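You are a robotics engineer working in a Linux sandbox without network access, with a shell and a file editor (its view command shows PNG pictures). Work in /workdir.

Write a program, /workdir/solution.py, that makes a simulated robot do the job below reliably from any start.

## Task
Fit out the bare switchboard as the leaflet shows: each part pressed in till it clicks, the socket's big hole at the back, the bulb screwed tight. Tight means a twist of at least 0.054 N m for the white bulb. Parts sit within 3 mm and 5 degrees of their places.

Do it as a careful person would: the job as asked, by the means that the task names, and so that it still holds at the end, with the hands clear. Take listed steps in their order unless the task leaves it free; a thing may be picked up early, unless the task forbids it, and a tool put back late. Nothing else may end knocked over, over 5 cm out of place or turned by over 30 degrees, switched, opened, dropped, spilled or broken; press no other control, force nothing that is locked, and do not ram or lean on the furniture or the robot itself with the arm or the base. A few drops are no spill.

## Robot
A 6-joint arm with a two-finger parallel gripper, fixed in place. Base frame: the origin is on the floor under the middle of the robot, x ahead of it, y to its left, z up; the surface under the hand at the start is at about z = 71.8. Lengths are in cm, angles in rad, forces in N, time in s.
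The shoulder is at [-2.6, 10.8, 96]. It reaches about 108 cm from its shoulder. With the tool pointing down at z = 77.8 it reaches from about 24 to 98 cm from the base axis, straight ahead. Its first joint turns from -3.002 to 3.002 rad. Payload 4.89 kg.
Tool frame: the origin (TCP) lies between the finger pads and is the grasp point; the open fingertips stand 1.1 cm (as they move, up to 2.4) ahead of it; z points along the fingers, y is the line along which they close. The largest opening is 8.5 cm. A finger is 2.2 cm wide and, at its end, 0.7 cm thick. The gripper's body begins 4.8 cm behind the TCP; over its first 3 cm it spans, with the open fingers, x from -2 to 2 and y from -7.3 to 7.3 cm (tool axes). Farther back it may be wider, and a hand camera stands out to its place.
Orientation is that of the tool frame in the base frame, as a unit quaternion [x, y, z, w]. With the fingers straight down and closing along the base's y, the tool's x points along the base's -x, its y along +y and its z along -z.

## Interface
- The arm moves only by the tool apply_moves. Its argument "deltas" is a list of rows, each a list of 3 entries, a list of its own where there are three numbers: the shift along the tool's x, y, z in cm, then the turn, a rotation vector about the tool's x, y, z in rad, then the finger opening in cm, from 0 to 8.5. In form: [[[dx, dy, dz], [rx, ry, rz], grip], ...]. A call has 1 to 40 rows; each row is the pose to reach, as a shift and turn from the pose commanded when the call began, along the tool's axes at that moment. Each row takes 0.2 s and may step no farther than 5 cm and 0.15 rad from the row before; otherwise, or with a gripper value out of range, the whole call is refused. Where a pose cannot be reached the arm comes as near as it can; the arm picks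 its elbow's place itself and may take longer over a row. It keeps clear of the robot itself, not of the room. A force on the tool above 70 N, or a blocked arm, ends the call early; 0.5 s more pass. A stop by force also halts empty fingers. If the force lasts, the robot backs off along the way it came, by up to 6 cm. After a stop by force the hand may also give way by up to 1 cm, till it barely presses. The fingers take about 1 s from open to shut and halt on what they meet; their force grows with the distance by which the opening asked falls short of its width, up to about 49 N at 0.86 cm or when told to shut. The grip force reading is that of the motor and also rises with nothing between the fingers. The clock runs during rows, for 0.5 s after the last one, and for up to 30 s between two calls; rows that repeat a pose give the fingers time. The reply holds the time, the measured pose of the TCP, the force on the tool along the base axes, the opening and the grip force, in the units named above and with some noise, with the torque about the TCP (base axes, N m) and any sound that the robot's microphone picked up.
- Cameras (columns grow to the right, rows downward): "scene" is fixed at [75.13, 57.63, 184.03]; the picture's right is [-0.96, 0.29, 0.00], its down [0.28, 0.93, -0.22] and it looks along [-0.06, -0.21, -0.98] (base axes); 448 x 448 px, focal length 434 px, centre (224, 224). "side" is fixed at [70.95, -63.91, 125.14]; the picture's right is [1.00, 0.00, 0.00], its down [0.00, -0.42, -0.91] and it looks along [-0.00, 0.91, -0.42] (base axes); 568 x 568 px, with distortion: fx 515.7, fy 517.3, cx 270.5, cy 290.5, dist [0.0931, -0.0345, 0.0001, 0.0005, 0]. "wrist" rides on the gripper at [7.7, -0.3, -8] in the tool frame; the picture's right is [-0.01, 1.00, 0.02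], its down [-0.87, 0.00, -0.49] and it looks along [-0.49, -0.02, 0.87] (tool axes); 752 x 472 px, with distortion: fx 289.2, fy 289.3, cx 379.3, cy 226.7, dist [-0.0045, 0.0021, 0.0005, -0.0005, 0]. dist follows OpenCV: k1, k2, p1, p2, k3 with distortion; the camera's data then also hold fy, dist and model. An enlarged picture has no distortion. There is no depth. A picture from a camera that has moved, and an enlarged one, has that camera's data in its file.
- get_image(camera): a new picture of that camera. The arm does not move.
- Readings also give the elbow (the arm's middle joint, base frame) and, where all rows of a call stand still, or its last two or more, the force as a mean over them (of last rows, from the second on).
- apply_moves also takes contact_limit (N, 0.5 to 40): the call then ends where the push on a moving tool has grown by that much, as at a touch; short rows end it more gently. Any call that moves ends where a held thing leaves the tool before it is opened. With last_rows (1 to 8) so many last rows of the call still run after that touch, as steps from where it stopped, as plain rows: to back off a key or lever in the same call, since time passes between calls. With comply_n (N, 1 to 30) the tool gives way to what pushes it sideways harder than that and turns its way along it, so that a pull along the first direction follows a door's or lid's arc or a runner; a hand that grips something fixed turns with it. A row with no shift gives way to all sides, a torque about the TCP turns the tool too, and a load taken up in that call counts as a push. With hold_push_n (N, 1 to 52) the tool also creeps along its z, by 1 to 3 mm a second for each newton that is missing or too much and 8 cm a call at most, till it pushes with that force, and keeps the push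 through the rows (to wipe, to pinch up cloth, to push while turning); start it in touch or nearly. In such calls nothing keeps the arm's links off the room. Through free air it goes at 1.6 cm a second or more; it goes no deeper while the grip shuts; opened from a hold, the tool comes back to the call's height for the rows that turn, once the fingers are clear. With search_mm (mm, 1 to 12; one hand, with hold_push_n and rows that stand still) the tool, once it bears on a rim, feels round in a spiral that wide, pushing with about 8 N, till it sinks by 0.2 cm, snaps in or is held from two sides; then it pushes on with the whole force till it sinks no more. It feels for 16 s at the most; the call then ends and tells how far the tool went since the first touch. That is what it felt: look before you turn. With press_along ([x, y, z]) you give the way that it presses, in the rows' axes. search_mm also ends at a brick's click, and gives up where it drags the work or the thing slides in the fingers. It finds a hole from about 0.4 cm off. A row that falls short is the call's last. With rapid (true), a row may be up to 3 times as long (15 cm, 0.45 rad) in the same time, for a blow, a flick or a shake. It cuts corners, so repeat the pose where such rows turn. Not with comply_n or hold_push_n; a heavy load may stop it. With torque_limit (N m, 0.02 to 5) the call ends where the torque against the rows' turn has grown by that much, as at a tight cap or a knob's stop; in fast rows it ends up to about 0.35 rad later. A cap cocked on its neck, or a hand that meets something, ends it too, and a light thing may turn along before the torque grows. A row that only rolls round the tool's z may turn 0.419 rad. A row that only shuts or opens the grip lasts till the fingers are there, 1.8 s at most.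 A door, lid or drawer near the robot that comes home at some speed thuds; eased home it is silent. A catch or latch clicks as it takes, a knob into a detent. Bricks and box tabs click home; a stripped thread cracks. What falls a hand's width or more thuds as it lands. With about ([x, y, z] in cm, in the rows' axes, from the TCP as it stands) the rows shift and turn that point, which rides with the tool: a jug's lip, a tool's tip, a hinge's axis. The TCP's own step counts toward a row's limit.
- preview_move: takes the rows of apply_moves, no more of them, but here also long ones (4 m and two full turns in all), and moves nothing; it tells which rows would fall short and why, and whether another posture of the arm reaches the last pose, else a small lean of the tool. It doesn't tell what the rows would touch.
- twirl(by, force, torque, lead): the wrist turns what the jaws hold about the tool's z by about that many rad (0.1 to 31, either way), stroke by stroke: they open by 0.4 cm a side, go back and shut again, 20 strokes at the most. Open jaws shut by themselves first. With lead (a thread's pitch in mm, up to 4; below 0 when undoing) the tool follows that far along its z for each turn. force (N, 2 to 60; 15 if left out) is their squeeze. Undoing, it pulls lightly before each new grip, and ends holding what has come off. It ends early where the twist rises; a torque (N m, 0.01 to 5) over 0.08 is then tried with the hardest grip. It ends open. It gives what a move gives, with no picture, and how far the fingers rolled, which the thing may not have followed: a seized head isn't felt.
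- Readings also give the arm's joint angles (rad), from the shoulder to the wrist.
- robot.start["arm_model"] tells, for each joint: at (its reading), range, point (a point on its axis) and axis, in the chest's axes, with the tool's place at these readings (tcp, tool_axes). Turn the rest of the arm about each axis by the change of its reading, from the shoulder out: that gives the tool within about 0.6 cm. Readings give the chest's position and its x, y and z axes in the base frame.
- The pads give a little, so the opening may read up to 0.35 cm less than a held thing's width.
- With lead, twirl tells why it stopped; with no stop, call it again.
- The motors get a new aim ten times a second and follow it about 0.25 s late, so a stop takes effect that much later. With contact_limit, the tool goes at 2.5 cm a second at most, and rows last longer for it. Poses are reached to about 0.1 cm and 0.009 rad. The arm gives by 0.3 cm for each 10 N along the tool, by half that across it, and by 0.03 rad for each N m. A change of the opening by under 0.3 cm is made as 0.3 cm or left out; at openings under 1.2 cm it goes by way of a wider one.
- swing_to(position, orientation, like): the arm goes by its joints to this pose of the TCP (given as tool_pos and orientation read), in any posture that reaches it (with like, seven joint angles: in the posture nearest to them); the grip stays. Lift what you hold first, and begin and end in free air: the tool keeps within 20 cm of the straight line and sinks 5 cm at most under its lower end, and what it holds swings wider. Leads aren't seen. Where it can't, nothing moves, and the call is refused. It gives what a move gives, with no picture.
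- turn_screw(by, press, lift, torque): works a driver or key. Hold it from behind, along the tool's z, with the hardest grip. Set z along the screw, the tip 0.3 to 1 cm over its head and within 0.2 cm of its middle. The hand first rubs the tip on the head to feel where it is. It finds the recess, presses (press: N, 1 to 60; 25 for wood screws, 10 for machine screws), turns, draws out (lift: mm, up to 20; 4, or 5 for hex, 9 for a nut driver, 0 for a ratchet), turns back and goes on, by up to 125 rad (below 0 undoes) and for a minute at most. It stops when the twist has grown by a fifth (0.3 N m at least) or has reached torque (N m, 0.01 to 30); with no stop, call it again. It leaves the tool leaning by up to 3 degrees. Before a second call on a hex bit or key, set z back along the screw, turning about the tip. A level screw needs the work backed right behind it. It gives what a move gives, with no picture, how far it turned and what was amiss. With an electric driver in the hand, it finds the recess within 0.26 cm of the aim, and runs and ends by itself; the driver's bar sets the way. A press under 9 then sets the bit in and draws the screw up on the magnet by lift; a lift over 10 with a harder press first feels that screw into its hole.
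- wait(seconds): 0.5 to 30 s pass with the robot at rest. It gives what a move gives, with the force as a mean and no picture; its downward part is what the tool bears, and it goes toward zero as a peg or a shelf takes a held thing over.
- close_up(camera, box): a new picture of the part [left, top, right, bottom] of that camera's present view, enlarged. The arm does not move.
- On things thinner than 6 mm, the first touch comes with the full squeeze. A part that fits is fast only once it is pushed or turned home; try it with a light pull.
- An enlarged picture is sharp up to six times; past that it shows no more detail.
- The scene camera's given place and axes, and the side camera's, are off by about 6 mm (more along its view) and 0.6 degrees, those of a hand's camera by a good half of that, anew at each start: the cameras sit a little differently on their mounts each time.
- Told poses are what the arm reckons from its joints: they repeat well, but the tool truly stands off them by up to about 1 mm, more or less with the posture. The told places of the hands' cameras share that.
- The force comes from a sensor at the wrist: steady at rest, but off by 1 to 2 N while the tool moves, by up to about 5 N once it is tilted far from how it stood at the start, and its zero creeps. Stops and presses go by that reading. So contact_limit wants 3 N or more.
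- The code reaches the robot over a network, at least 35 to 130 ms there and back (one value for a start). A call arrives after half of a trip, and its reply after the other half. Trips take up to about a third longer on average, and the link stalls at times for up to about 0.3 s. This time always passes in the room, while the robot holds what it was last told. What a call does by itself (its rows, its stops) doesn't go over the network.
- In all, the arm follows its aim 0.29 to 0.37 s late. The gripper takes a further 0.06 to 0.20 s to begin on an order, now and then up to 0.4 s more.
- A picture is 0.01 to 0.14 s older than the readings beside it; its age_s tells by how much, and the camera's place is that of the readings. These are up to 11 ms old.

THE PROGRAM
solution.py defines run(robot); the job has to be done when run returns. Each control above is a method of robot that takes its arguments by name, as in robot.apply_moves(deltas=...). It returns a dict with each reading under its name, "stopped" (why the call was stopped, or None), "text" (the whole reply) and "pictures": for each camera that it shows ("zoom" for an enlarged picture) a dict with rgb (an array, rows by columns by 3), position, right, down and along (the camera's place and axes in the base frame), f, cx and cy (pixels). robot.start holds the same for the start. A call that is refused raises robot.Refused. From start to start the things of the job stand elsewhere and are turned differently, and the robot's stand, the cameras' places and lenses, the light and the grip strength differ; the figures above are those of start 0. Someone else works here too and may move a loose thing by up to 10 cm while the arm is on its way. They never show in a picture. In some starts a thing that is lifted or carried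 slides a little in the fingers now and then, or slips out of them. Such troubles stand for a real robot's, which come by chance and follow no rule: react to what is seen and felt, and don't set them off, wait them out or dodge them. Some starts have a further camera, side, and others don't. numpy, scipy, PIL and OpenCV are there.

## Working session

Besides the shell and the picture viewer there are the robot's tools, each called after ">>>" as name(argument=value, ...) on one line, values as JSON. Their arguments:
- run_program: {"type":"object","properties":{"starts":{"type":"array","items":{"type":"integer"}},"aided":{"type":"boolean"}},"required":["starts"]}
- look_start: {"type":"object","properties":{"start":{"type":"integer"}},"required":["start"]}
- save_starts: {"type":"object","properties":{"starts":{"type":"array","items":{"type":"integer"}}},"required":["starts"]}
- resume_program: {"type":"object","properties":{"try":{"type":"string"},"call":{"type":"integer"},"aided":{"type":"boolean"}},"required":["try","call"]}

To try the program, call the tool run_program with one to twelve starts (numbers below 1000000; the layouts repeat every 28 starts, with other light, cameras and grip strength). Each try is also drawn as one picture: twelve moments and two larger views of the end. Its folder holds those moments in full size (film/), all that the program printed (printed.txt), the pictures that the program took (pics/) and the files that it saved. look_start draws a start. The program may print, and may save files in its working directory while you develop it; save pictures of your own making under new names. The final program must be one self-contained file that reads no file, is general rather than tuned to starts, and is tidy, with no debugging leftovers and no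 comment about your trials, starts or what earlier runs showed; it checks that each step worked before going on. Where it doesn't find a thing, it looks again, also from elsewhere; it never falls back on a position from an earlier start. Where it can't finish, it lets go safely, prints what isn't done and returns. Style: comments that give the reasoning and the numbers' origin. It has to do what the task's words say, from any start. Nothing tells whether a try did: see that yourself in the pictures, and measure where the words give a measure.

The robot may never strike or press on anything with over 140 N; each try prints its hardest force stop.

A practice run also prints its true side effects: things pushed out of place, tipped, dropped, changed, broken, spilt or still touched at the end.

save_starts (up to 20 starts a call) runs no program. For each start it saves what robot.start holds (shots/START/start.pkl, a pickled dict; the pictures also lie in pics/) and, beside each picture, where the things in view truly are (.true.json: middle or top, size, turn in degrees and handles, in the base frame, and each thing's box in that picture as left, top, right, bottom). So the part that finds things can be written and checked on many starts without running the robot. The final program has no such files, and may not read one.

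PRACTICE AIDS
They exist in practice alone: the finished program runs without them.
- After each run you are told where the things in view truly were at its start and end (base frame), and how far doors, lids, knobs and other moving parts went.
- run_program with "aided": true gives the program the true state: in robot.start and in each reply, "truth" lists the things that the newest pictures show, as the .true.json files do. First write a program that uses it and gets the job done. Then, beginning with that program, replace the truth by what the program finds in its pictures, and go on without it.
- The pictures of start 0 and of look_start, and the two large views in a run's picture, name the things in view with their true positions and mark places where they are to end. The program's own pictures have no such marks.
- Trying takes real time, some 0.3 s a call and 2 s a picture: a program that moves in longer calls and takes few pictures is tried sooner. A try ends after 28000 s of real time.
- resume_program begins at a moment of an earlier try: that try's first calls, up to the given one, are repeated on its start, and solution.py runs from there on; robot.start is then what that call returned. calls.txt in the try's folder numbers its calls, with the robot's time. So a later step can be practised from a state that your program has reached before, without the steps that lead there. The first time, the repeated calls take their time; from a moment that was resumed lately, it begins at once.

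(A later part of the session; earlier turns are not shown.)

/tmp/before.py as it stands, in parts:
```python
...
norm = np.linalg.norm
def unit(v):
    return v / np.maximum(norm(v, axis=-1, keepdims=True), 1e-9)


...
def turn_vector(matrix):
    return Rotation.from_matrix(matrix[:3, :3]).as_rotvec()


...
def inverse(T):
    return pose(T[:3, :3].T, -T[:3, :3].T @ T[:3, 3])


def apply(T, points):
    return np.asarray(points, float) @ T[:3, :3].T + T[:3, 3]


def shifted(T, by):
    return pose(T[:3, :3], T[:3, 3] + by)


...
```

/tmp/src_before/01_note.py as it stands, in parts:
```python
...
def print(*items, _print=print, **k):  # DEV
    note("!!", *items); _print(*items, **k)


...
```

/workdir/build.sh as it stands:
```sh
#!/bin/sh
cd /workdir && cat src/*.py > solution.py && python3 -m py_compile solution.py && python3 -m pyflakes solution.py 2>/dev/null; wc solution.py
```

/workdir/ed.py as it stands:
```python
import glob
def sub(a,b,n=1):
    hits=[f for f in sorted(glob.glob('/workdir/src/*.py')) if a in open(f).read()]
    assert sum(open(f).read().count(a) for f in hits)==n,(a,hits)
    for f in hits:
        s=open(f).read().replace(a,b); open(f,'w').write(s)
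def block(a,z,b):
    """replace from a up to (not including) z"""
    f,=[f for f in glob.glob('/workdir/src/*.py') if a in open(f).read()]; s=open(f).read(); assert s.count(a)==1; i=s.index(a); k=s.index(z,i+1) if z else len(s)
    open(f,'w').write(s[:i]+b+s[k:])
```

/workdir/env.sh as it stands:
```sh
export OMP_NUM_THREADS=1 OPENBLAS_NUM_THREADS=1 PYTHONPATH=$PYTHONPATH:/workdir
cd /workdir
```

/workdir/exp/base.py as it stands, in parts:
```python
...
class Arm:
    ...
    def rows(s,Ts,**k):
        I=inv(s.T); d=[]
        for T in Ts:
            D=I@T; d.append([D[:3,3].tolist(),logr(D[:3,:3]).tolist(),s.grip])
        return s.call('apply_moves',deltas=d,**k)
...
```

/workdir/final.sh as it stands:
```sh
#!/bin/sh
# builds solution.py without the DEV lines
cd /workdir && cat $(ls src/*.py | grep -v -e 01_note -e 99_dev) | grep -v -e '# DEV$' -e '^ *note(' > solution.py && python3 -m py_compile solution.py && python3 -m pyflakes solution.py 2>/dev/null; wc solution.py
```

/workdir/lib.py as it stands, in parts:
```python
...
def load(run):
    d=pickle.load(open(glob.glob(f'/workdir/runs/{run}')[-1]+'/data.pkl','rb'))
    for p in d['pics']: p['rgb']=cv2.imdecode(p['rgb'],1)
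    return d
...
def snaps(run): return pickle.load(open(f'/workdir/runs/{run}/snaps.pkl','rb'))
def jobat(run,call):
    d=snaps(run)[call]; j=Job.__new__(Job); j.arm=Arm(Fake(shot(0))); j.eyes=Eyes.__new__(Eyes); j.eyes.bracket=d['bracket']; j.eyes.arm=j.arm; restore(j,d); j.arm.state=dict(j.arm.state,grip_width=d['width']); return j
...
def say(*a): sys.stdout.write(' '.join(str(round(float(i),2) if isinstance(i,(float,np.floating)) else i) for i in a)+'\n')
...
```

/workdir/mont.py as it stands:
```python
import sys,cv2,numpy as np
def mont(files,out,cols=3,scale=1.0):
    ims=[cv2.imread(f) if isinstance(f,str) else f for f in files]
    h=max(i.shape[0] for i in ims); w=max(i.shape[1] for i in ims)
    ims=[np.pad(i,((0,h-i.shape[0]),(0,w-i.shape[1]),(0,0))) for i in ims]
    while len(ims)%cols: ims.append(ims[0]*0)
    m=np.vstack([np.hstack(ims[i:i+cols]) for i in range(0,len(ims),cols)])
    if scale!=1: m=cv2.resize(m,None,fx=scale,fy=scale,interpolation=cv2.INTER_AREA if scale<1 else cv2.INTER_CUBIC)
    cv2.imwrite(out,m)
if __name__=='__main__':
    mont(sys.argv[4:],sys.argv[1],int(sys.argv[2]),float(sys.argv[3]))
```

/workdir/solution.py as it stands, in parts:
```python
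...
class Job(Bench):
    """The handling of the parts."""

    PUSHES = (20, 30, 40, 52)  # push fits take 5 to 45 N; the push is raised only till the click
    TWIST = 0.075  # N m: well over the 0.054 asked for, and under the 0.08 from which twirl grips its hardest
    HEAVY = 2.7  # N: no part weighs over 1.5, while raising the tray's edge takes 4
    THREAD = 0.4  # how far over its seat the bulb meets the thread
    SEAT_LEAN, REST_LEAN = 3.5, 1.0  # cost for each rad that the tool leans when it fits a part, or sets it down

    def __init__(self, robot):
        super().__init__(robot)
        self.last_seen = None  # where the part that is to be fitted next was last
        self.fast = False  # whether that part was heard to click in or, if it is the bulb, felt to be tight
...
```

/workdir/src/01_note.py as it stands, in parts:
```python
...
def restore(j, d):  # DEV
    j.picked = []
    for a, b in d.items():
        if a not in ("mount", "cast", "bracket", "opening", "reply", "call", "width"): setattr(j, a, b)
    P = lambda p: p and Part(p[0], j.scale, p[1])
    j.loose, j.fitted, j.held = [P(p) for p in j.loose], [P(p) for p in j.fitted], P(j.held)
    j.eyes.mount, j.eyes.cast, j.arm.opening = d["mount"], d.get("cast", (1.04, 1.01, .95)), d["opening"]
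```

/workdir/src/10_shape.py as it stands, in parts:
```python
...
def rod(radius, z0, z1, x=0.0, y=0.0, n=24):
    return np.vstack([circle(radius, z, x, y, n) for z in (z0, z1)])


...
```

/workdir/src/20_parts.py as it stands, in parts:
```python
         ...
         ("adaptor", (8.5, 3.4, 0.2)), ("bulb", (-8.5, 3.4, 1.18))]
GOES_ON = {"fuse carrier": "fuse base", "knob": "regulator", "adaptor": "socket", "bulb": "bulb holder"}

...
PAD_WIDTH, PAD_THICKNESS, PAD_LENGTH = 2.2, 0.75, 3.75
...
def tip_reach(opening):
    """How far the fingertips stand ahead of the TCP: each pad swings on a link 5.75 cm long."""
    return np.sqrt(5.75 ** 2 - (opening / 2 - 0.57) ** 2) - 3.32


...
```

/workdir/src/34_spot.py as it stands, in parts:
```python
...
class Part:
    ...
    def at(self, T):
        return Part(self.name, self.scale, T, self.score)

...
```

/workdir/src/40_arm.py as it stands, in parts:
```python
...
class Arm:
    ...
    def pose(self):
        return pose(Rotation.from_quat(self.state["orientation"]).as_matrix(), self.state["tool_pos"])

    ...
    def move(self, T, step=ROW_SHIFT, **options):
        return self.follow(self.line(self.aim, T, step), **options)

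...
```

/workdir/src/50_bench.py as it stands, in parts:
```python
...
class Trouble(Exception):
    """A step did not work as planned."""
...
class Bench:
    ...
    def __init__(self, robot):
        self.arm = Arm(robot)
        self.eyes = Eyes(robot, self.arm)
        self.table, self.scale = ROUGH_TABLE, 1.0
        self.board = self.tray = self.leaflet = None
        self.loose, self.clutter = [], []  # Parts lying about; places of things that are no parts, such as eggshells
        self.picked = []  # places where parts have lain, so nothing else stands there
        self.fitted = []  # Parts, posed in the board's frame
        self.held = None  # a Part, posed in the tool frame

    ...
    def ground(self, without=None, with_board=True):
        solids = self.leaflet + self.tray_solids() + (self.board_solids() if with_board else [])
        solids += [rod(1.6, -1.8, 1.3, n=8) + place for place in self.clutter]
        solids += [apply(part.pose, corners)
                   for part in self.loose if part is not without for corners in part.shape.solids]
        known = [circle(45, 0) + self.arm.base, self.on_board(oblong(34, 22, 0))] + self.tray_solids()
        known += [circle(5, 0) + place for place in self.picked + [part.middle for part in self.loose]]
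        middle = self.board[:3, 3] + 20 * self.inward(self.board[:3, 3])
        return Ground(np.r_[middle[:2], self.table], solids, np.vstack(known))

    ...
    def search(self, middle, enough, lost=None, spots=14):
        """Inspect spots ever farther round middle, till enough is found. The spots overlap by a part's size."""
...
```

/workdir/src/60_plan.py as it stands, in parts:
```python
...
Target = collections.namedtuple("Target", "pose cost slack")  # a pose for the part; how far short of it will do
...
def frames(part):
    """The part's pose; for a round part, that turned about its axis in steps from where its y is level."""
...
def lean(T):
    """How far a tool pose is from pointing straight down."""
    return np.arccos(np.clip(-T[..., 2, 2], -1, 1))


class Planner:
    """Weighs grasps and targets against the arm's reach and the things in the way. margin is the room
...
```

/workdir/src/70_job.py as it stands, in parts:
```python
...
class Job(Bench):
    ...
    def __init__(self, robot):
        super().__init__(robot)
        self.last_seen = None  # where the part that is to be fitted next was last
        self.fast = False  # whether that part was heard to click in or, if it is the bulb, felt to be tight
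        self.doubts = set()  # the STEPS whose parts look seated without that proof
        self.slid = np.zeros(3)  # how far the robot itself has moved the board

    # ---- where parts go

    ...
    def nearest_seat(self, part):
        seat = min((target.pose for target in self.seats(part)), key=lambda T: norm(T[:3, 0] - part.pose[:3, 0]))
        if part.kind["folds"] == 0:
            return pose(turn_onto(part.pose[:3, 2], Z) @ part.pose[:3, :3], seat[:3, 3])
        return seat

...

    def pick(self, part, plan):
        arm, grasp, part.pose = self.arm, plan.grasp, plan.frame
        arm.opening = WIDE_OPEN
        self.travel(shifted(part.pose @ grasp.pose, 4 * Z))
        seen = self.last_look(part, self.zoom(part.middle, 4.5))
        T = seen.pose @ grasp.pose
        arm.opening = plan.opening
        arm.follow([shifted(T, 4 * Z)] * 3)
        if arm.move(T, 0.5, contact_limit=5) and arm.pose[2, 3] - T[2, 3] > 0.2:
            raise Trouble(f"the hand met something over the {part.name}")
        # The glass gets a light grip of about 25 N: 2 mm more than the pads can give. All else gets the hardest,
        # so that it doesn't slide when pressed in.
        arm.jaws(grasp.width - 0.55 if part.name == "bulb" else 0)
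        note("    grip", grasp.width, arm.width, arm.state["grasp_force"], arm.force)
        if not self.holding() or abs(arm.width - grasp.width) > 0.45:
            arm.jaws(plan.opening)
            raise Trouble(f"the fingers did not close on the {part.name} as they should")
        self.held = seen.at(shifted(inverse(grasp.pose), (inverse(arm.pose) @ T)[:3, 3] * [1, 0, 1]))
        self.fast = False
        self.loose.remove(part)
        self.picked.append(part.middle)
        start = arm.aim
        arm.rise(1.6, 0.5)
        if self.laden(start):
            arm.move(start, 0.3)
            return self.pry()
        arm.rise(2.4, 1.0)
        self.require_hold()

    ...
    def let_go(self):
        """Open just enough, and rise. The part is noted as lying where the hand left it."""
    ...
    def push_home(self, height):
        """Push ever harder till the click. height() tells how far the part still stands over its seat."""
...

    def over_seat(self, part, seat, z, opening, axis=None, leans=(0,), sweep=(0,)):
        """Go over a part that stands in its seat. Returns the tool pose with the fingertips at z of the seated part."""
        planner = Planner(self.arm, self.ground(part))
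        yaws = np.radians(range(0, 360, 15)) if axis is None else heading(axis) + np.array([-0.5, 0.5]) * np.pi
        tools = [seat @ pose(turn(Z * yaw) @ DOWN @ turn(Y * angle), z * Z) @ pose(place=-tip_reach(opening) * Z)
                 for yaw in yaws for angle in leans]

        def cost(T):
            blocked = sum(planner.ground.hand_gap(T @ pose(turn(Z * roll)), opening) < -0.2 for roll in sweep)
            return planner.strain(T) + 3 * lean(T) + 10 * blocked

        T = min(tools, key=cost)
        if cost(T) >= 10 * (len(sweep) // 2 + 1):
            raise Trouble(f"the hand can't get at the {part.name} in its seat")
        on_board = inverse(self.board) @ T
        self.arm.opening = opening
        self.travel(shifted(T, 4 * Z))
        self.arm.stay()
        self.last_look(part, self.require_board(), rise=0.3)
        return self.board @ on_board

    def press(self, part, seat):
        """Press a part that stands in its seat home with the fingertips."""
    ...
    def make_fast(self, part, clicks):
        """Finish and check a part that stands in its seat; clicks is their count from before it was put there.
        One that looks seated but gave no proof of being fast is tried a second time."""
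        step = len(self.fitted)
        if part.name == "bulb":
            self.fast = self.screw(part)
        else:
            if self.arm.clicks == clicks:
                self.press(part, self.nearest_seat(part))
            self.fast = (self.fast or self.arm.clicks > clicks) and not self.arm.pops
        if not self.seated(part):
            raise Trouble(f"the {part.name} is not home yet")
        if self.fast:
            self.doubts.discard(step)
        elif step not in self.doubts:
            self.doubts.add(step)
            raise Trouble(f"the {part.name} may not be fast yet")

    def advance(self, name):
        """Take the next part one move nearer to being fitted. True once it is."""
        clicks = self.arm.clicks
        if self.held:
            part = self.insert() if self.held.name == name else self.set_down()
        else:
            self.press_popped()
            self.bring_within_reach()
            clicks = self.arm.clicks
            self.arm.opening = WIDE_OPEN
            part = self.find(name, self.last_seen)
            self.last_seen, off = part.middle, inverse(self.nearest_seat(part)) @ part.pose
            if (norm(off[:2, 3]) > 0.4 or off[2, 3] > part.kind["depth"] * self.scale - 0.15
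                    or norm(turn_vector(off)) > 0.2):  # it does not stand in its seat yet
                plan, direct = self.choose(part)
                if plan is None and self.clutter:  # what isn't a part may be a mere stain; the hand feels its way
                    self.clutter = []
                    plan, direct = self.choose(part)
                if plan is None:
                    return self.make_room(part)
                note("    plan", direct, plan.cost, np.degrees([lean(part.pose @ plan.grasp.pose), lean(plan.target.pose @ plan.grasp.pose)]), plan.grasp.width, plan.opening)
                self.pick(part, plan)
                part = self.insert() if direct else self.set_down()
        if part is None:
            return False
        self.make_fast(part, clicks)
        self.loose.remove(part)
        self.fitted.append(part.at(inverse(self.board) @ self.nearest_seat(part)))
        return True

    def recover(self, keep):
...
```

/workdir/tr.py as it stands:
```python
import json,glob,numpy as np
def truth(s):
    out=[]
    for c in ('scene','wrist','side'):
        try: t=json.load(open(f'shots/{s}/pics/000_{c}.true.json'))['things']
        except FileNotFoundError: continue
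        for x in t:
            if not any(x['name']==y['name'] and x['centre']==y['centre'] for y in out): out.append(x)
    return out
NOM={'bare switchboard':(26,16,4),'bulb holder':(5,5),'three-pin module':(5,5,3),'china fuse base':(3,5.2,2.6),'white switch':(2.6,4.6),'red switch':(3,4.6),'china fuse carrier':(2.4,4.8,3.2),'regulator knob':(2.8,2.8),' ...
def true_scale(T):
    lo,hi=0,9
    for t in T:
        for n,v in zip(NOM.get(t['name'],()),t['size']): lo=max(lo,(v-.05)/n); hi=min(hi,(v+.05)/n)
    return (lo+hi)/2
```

```bash
cd /workdir && . ./env.sh && python3 - <<'E'
import glob,re,collections,numpy as np
C=collections.defaultdict(list)
for f in sorted(glob.glob('runs/01[457]_*/log.txt')+glob.glob('runs/02[23]_*/log.txt')):
    L=open(f).read().splitlines()
    for i,l in enumerate(L):
        m=re.match(r'\d+ == (\D+) ',l)
        if m: name=m.group(1)
        if '  touch ' in l: mode='held'; ln=float(l.split()[-1])
        if 'last look' in l: mode='finger'
        if '  grip ' in l: w=float(l.split()[2])
        if '  push ' in l and 'snap' in L[i-1] and 'switch' not in name:
            if name=='bulb holder': C[name,mode,w>4,ln>10].append('limit' in l)
            elif name in('regulator','pilot lamp','adaptor') or mode=='finger': C[name,mode,ln>10].append('limit' in l)
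for k,v in sorted(C.items()): print(k,sum(v),len(v))
E
python3 - <<'E'
from lib import *
for r,c in (('022_start140',61),('022_start202',60),('015_start73',84),('014_start7',66),('015_start72',89)):
    S=snaps(r); d=S[c]; h=d['held'][1]; w=d['width']
    tip=apply(inverse(h),[0,0,tip_reach(w)])
    say(r,'scale',d['scale'],'w',S[c-2]['width'],w,'tip over flange',tip[2]-2.2*d['scale'],tip[:2],d['reply']['grasp_force'],S[c-1]['reply']['grasp_force'])
E
```

```text
('adaptor', 'finger', False) 3 14
('adaptor', 'held', False) 0 40
('bulb holder', 'held', False, False) 5 57
('fuse base', 'finger', False) 0 3
('knob', 'finger', False) 0 2
('pilot lamp', 'finger', False) 4 33
('pilot lamp', 'finger', True) 0 1
('pilot lamp', 'held', False) 0 19
('regulator', 'finger', False) 14 51
('regulator', 'finger', True) 0 2
('regulator', 'held', False) 0 4
('socket', 'finger', True) 1 1
022_start140 scale 0.93 w 2.89 2.89 tip over flange 0.28 [0.02 0.01] 49.6 49.3
022_start202 scale 1.08 w 3.27 3.27 tip over flange 0.32 [ 0.04 -0.03] 50.6 50.6
015_start73 scale 0.93 w 2.89 2.89 tip over flange 0.31 [ 0.02 -0.01] 54.9 54.2
014_start7 scale 1.05 w 3.15 3.15 tip over flange 0.45 [0.14 0.03] 50.5 50.9
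015_start72 scale 0.93 w 2.88 2.88 tip over flange 0.32 [ 0.02 -0.  ] 57.2 57.1
```

```bash
cd /workdir && . ./env.sh && python3 - <<'E'
from ed import *
sub('''GOES_ON = {''','''SHORT_CATCH = ("white switch", "red switch", "knob")  # these jump by 1 mm as they click in, the others by 4
GOES_ON = {''')
sub('''    def pick(self, part, plan):
        arm, grasp, part.pose''','''    def take_hold(self, part, plan):
        arm, grasp, part.pose''')
sub('''        if arm.move(T, 0.5, contact_limit=5) and arm.pose[2, 3] - T[2, 3] > 0.2:
''','''        if arm.move(T, 0.5, contact_limit=5) and arm.pose[2, 3] - T[2, 3] > 0.2:
            self.felt += [apply(arm.pose, (0, side * (plan.opening / 2 + PAD_THICKNESS), tip_reach(plan.opening)))
                          for side in (1, -1)]
''')
sub('''        self.fast = False
        self.loose.remove(part)
        self.picked.append(part.middle)
        start = arm.aim
''','''        self.fast, self.felt = False, []
        self.loose.remove(part)
        self.picked.append(part.middle)

    def pick(self, part, plan):
        self.take_hold(part, plan)
        arm, start = self.arm, self.arm.aim
''')
sub('''        self.picked = []  # places''','''        self.felt = []  # places where a fingertip may have met something unseen
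        self.picked = []  # places''')
sub('''        solids += [rod(1.6, -1.8, 1.3, n=8) + place for place in self.clutter]
''','''        solids += [rod(1.6, -1.8, 1.3, n=8) + place for place in self.clutter]
        solids += [rod(0.4, -1, 0, n=8) + place for place in self.felt]
''')
sub('''                if plan is None and self.clutter:  # what isn't a part may be a mere stain; the hand feels its way
                    self.clutter = []
''','''                if plan is None and (self.clutter or self.felt):  # both are guesses, and the hand feels its way
                    self.clutter, self.felt = [], []
''')
sub('''    def over_seat(self''','''    def push_by_grip(self, part):
        """Grip a part that stands in its seat anew, so high up that the fingers can follow it, and push it home.
        As it clicks in, the wound-up arm shoots after it: a grip cushions that blow, while fingertips do not."""
        planner, seat = Planner(self.arm, self.ground(part), margin=0.12), self.nearest_seat(part)
        plans = [plan for frame in frames(part.at(seat))
                 for plan in planner.plans(part, [frame], [Target(frame, 0, 0)], self.SEAT_LEAN, 8)]
        if not plans:
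            return part
        plan = min(plans, key=lambda plan: plan.cost)
        self.take_hold(part, plan._replace(frame=shifted(plan.frame, Z * (part.pose - seat)[2, 3])))
        self.push_home(lambda: (self.arm.pose @ self.held.pose - seat)[2, 3])
        return self.let_go()

    def over_seat(self''')
sub('''            if self.arm.clicks == clicks:
                self.press(part, self.nearest_seat(part))
''','''            if self.arm.clicks == clicks and not self.fast and part.name not in SHORT_CATCH:
                part = self.push_by_grip(part)
            if self.arm.clicks == clicks:
                self.press(part, self.nearest_seat(part))
''')
sub('''            raise Trouble(f"the {part.name} may not be fast yet")
''','''            raise Trouble(f"the {part.name} may not be fast yet")
        self.loose.remove(part)
        self.fitted.append(part.at(inverse(self.board) @ self.nearest_seat(part)))
''')
sub('''        if part is None:
            return False
        self.make_fast(part, clicks)
        self.loose.remove(part)
        self.fitted.append(part.at(inverse(self.board) @ self.nearest_seat(part)))
        return True
''','''        if part:
            self.make_fast(part, clicks)
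        return part is not None
''')
sub("    j.picked = []\n","    j.picked, j.felt, j.fast, j.doubts = [], [], False, set()\n")
E
./build.sh; cat > exp/pg.py <<'E'
from lib import *
import os
n=0; rows=collections.defaultdict(list)
for d in sorted(glob.glob('runs/01[457]_*')+glob.glob('runs/02[23]_*')):
    run=os.path.basename(d); L=open(d+'/log.txt').read().splitlines()
    for i,l in enumerate(L):
        m=re.match(r'\d+ == (\D+) ',l)
        if m: name=m.group(1)
        if 'last look' in l and ('  push ' in L[i+1] or 'snap' in L[i+1]) and name not in SHORT_CATCH:
            j=jobat(run,int(l.split()[0])); part=j.loose[-1]
            if part.name!=name: continue
            got=[]; j.take_hold=lambda p,pl:got.append(pl); j.push_home=lambda h:None; j.let_go=lambda:None
            t=time.time(); j.push_by_grip(part); t=time.time()-t
            if not got: say(run,name,'NO PLAN'); continue
            p=got[0]; tip=apply(p.grasp.pose,[0,0,tip_reach(p.grasp.width)])
            rows[name].append([p.cost,np.degrees(lean(p.grasp.pose)),tip[2]-1.4*j.scale,norm(tip[:2]),p.opening-p.grasp.width,(p.frame-p.target.pose)[2,3],t])
for k,a in rows.items(): say(k,len(a),'\n',np.percentile(a,[0,50,100],axis=0))
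E
python3 exp/pg.py
```

```text
  2279  15050 122247 solution.py
regulator 42 
 [[1.43 0.   0.24 0.   1.2  0.42 0.09]
 [1.64 0.   0.28 0.   1.2  0.59 1.97]
 [1.81 0.   0.32 0.   1.2  1.06 2.26]]
pilot lamp 25 
 [[1.1  0.   0.23 0.   1.2  0.14 1.81]
 [1.29 0.   0.28 0.   1.2  0.53 2.23]
 [1.8  0.   0.32 0.   1.2  0.71 2.59]]
adaptor 12 
 [[ 0.11  0.    0.27  0.14  1.2  -0.08  2.45]
 [ 0.17  0.    0.46  0.15  1.2   0.23  2.55]
 [ 0.22  0.    0.7   1.18  1.2   0.88  2.69]]
fuse base 3 
 [[0.93 0.   0.26 0.   1.2  0.68 1.49]
 [0.97 0.   0.26 0.   1.2  0.68 1.54]
 [0.97 0.   0.26 0.   1.2  0.75 1.56]]
```

```bash
cd /workdir && . ./env.sh && python3 - <<'E'
import glob,re
for f in sorted(glob.glob('runs/01[457]_*/log.txt')+glob.glob('runs/02[23]_*/log.txt')):
    for seg in open(f).read().split(' == ')[1:]:
        name=re.match(r'(\D+) ',seg).group(1)
        if name in('adaptor','socket','knob') and 'pressed' in seg:
            o=[]
            for l in seg.splitlines():
                w=l.split()
                if '  grip ' in l: o.append(f'G{w[2]}/{w[4]}')
                if '  push ' in l: o.append(f"{w[2]}:{w[3]}({float(re.search(r'\[(.*?)\]',l).group(1).split()[2]):.0f})"+('STOP' if 'limit' in l else ''))
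                if 'last look' in l and o: o.append('|')
                if 'snap' in l: o.append('*')
            print(f.split('/')[1],name,' '.join(o))
E
```

```text
015_start71 adaptor G3.4/46.8 20:0.55(15) 30:0.4(28) 40:0.33(38) 52:0.2(49) | 20:0.51(17) 30:0.37(28) * 40:-0.02(36)
015_start72 adaptor G3.37/57.3 20:0.54(16) 30:0.33(28) 40:0.3(39) 52:-0.14(47) | 20:0.56(17) 30:0.42(28) * 40:0.01(36)
015_start73 adaptor G3.38/54.4 20:0.49(15) 30:0.41(28) 40:0.36(39) 52:-0.0(48) | 20:0.54(18) 30:0.43(28) 40:0.39(39) * 52:0.0(49)
015_start83 knob G2.79/59.1 20:0.12(17) 30:0.1(28) 40:-0.03(37) 52:-0.04(50) | 20:0.11(17) 30:0.09(30) * 40:-0.02(39)
015_start83 adaptor G3.65/59.1 20:0.51(15) 30:0.38(28) 40:0.28(38) 52:0.05(48) | 20:0.51(18) 30:0.39(28) * 40:0.01(35)
017_start103 adaptor G3.71/52.9 20:0.5(13) 30:0.42(28) 40:0.38(39) 52:0.12(48) | 20:0.52(17) 30:0.39(28) * 40:0.04(41)STOP
017_start105 adaptor G3.88/62.1 20:0.48(12) 30:0.39(27) 40:0.35(38) 52:0.14(48) | 20:0.54(17) 30:0.43(28) * 40:0.03(35)
017_start108 adaptor G3.64/45.8 20:0.53(13) 30:0.38(27) 40:0.34(38) 52:0.24(48) | 20:0.52(18) 30:0.4(28) * 40:-0.01(36)
022_start142 adaptor G3.42/51.1 | G3.42/50.9 | 20:0.56(13) 30:0.47(27) * 40:-0.0(35)
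022_start150 knob G2.7/60.5 20:0.11(16) 30:0.09(29) 40:-0.22(36) | 20:0.11(17) 30:0.09(29) * 40:-0.02(39)
022_start151 adaptor G3.56/47.7 20:0.54(16) 30:0.45(28) 40:0.3(38) 52:0.09(49) | 20:0.54(17) 30:0.43(28) * 40:0.02(35)STOP
022_start152 adaptor G3.55/50.5 20:0.55(13) 30:0.48(27) 40:0.41(38) 52:0.24(48) | 20:0.52(17) 30:0.41(28) * 40:-0.03(36)
022_start174 adaptor G3.95/45.3 20:0.45(15) 30:0.3(28) 40:0.14(37) 52:0.06(50) | 20:0.55(17) 30:0.42(27) * 40:-0.01(35)
023_start251 adaptor G3.65/50.0 20:0.53(13) 30:0.39(27) 40:0.25(38) 52:0.2(50) | 20:0.53(15) 30:0.4(28) * 40:0.01(35)
```

```bash
cd /workdir && . ./env.sh && cat > exp/jam.py <<'E'
from lib import *
import os
out=[]
for d in sorted(glob.glob('runs/01[57]_*')+glob.glob('runs/02[23]_*')):
    run=os.path.basename(d)
    for seg in open(d+'/log.txt').read().split(' == ')[1:]:
        if not seg.startswith('adaptor'): continue
        L=seg.splitlines(); P=[]; 
        for i,l in enumerate(L):
            if '  touch ' in l: P=[]; c0=int(l.split()[0])
            if '  push ' in l: P.append((int(l.split()[0]),int(l.split()[2]),'snap' in L[i-1]))
            if P and 'last look' in l: break
        if len(P)<3: continue
        S=snaps(run); r0=S[c0-1]['reply']; R0=Rotation.from_quat(r0['orientation']).as_matrix()
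        rad=unit((np.array(r0['tool_pos'])-[-2.6,10.8,0])*[1,1,0]); B=np.array([rad,np.cross(Z,rad),Z])
        s=''
        for c,F,sn in P[1:]:
            if sn: s+=f' *{F}'; break
            r=S[c]['reply']; R=Rotation.from_quat(r['orientation']).as_matrix()
            if F!=52: s+=f" {F}: F{(B@(np.array(r['contact_force'])-r0['contact_force']))[:2].round(0)} T{(B@(np.array(r['ft_torque'])-r0['ft_torque']))[:2].round(2)} a{np.degrees(B@turn_vector(R@R0.T))[1]:.1f}"
        out.append((P[-1][2],f"{run[9:]:4} rad.y {abs(R0[:,1]@rad):.1f} g{S[c0]['reply']['grasp_force']:.0f}"+s))
for o in sorted(out): say(o[1])
E
python3 exp/jam.py
```

```text
103  rad.y 0.6 g53 30: F[-9. -0.] T[0.1  0.02] a-1.6 40: F[-9. -1.] T[0.1  0.01] a-2.0
105  rad.y 0.4 g62 30: F[-8.  1.] T[ 0.13 -0.06] a-1.0 40: F[-9.  0.] T[ 0.1  -0.08] a-1.3
108  rad.y 0.6 g46 30: F[-6. -1.] T[ 0.11 -0.04] a-0.7 40: F[-10.  -1.] T[0.17 0.08] a-0.8
148  rad.y 0.5 g51 30: F[-9. -1.] T[0.1  0.13] a-0.6 40: F[-8. -1.] T[-0.03  0.24] a-0.8
151  rad.y 0.5 g48 30: F[-8. -1.] T[0.18 0.1 ] a-0.5 40: F[-8. -1.] T[0.12 0.14] a-0.9
152  rad.y 0.5 g51 30: F[-10.  -1.] T[0.16 0.1 ] a-1.5 40: F[-10.  -1.] T[0.13 0.11] a-1.8
174  rad.y 0.5 g45 30: F[-6.  1.] T[0.18 0.04] a-0.6 40: F[-7. -1.] T[0.14 0.09] a-0.8
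251  rad.y 0.7 g50 30: F[-9. -1.] T[ 0.13 -0.01] a-0.4 40: F[-9. -0.] T[0.04 0.04] a-0.6
71   rad.y 0.6 g47 30: F[-7. -0.] T[ 0.12 -0.02] a-0.5 40: F[-9. -2.] T[0.15 0.08] a-0.5
72   rad.y 0.6 g56 30: F[-9. -2.] T[0.24 0.22] a-0.5 40: F[-7. -1.] T[0.17 0.31] a-0.8
73   rad.y 0.6 g55 30: F[-9. -1.] T[0.14 0.03] a-0.5 40: F[-10.  -0.] T[0.15 0.06] a-0.7
83   rad.y 0.7 g59 30: F[-10.  -1.] T[ 0.13 -0.03] a-0.6 40: F[-11.  -2.] T[0.08 0.11] a-0.8
118  rad.y 0.5 g54 30: F[-10.  -1.] T[0.08 0.03] a-0.7 *40
142  rad.y 0.5 g51 30: F[-3.  3.] T[0.11 0.19] a-0.3 *40
146  rad.y 0.4 g48 30: F[-8.  0.] T[ 0.01 -0.01] a-1.0 *40
146  rad.y 0.5 g51 30: F[-9. -1.] T[0.08 0.02] a-0.8 *40
147  rad.y 0.3 g55 30: F[-10.  -1.] T[0.07 0.02] a-0.7 *40
149  rad.y 0.3 g64 30: F[-5.  0.] T[0.12 0.27] a-0.4 *40
150  rad.y 0.9 g58 30: F[-6. -2.] T[-0.04  0.13] a-0.5 *40
202  rad.y 0.5 g48 30: F[-9. -1.] T[0.1  0.01] a-0.6 *40
238  rad.y 0.9 g45 30: F[-5.  2.] T[-0.06  0.27] a-0.4 *40
240  rad.y 0.6 g54 30: F[-9. -1.] T[0.17 0.09] a-0.7 *40
244  rad.y 0.9 g44 30: F[-7. -0.] T[-0.11  0.34] a-0.2 *40
246  rad.y 0.9 g46 30: F[-6. -0.] T[0.02 0.24] a-0.5 *40
247  rad.y 0.9 g48 30: F[-9. -1.] T[0.03 0.28] a-0.1 *40
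249  rad.y 0.6 g49 30: F[-8. -1.] T[ 0.07 -0.02] a-0.4 *40
74   rad.y 0.9 g51 30: F[-5.  0.] T[-0.04  0.15] a-0.4 *40
78   rad.y 0.9 g48 30: F[-7. -0.] T[-0.02  0.31] a-0.1 *40
81   rad.y 0.6 g47 30: F[-8. -1.] T[ 0.15 -0.01] a-0.8 *40
87   rad.y 1.0 g51 30: F[-6. -0.] T[-0.09  0.21] a-0.4 *40
88   rad.y 0.3 g47 30: F[-7. -0.] T[-0.1  -0.18] a-0.5 *40
90   rad.y 0.8 g60 30: F[-4.  2.] T[0.04 0.25] a-0.4 *40
97   rad.y 0.4 g51 30: F[-9.  0.] T[-0.03  0.13] a-0.2 *40
```

```bash
cd /workdir && . ./env.sh && python3 - <<'E'
from ed import *
sub('''    PUSHES = (20, 30, 40, 52)  # push fits take 5 to 45 N; the push is raised only till the click
''','''    # Push fits take 5 to 45 N. The push is raised only till the click, and each step relieves the sideways load.
    PUSHES = (20, 28, 32, 36, 40, 45, 52)
''')
E
./final.sh && python3 lint.py && awk 'length>120{print NR": "$0}' solution.py; ./build.sh
```

```text
  2191  14576 117580 solution.py
unused ['_', 'run']
  2280  15060 122305 solution.py
```

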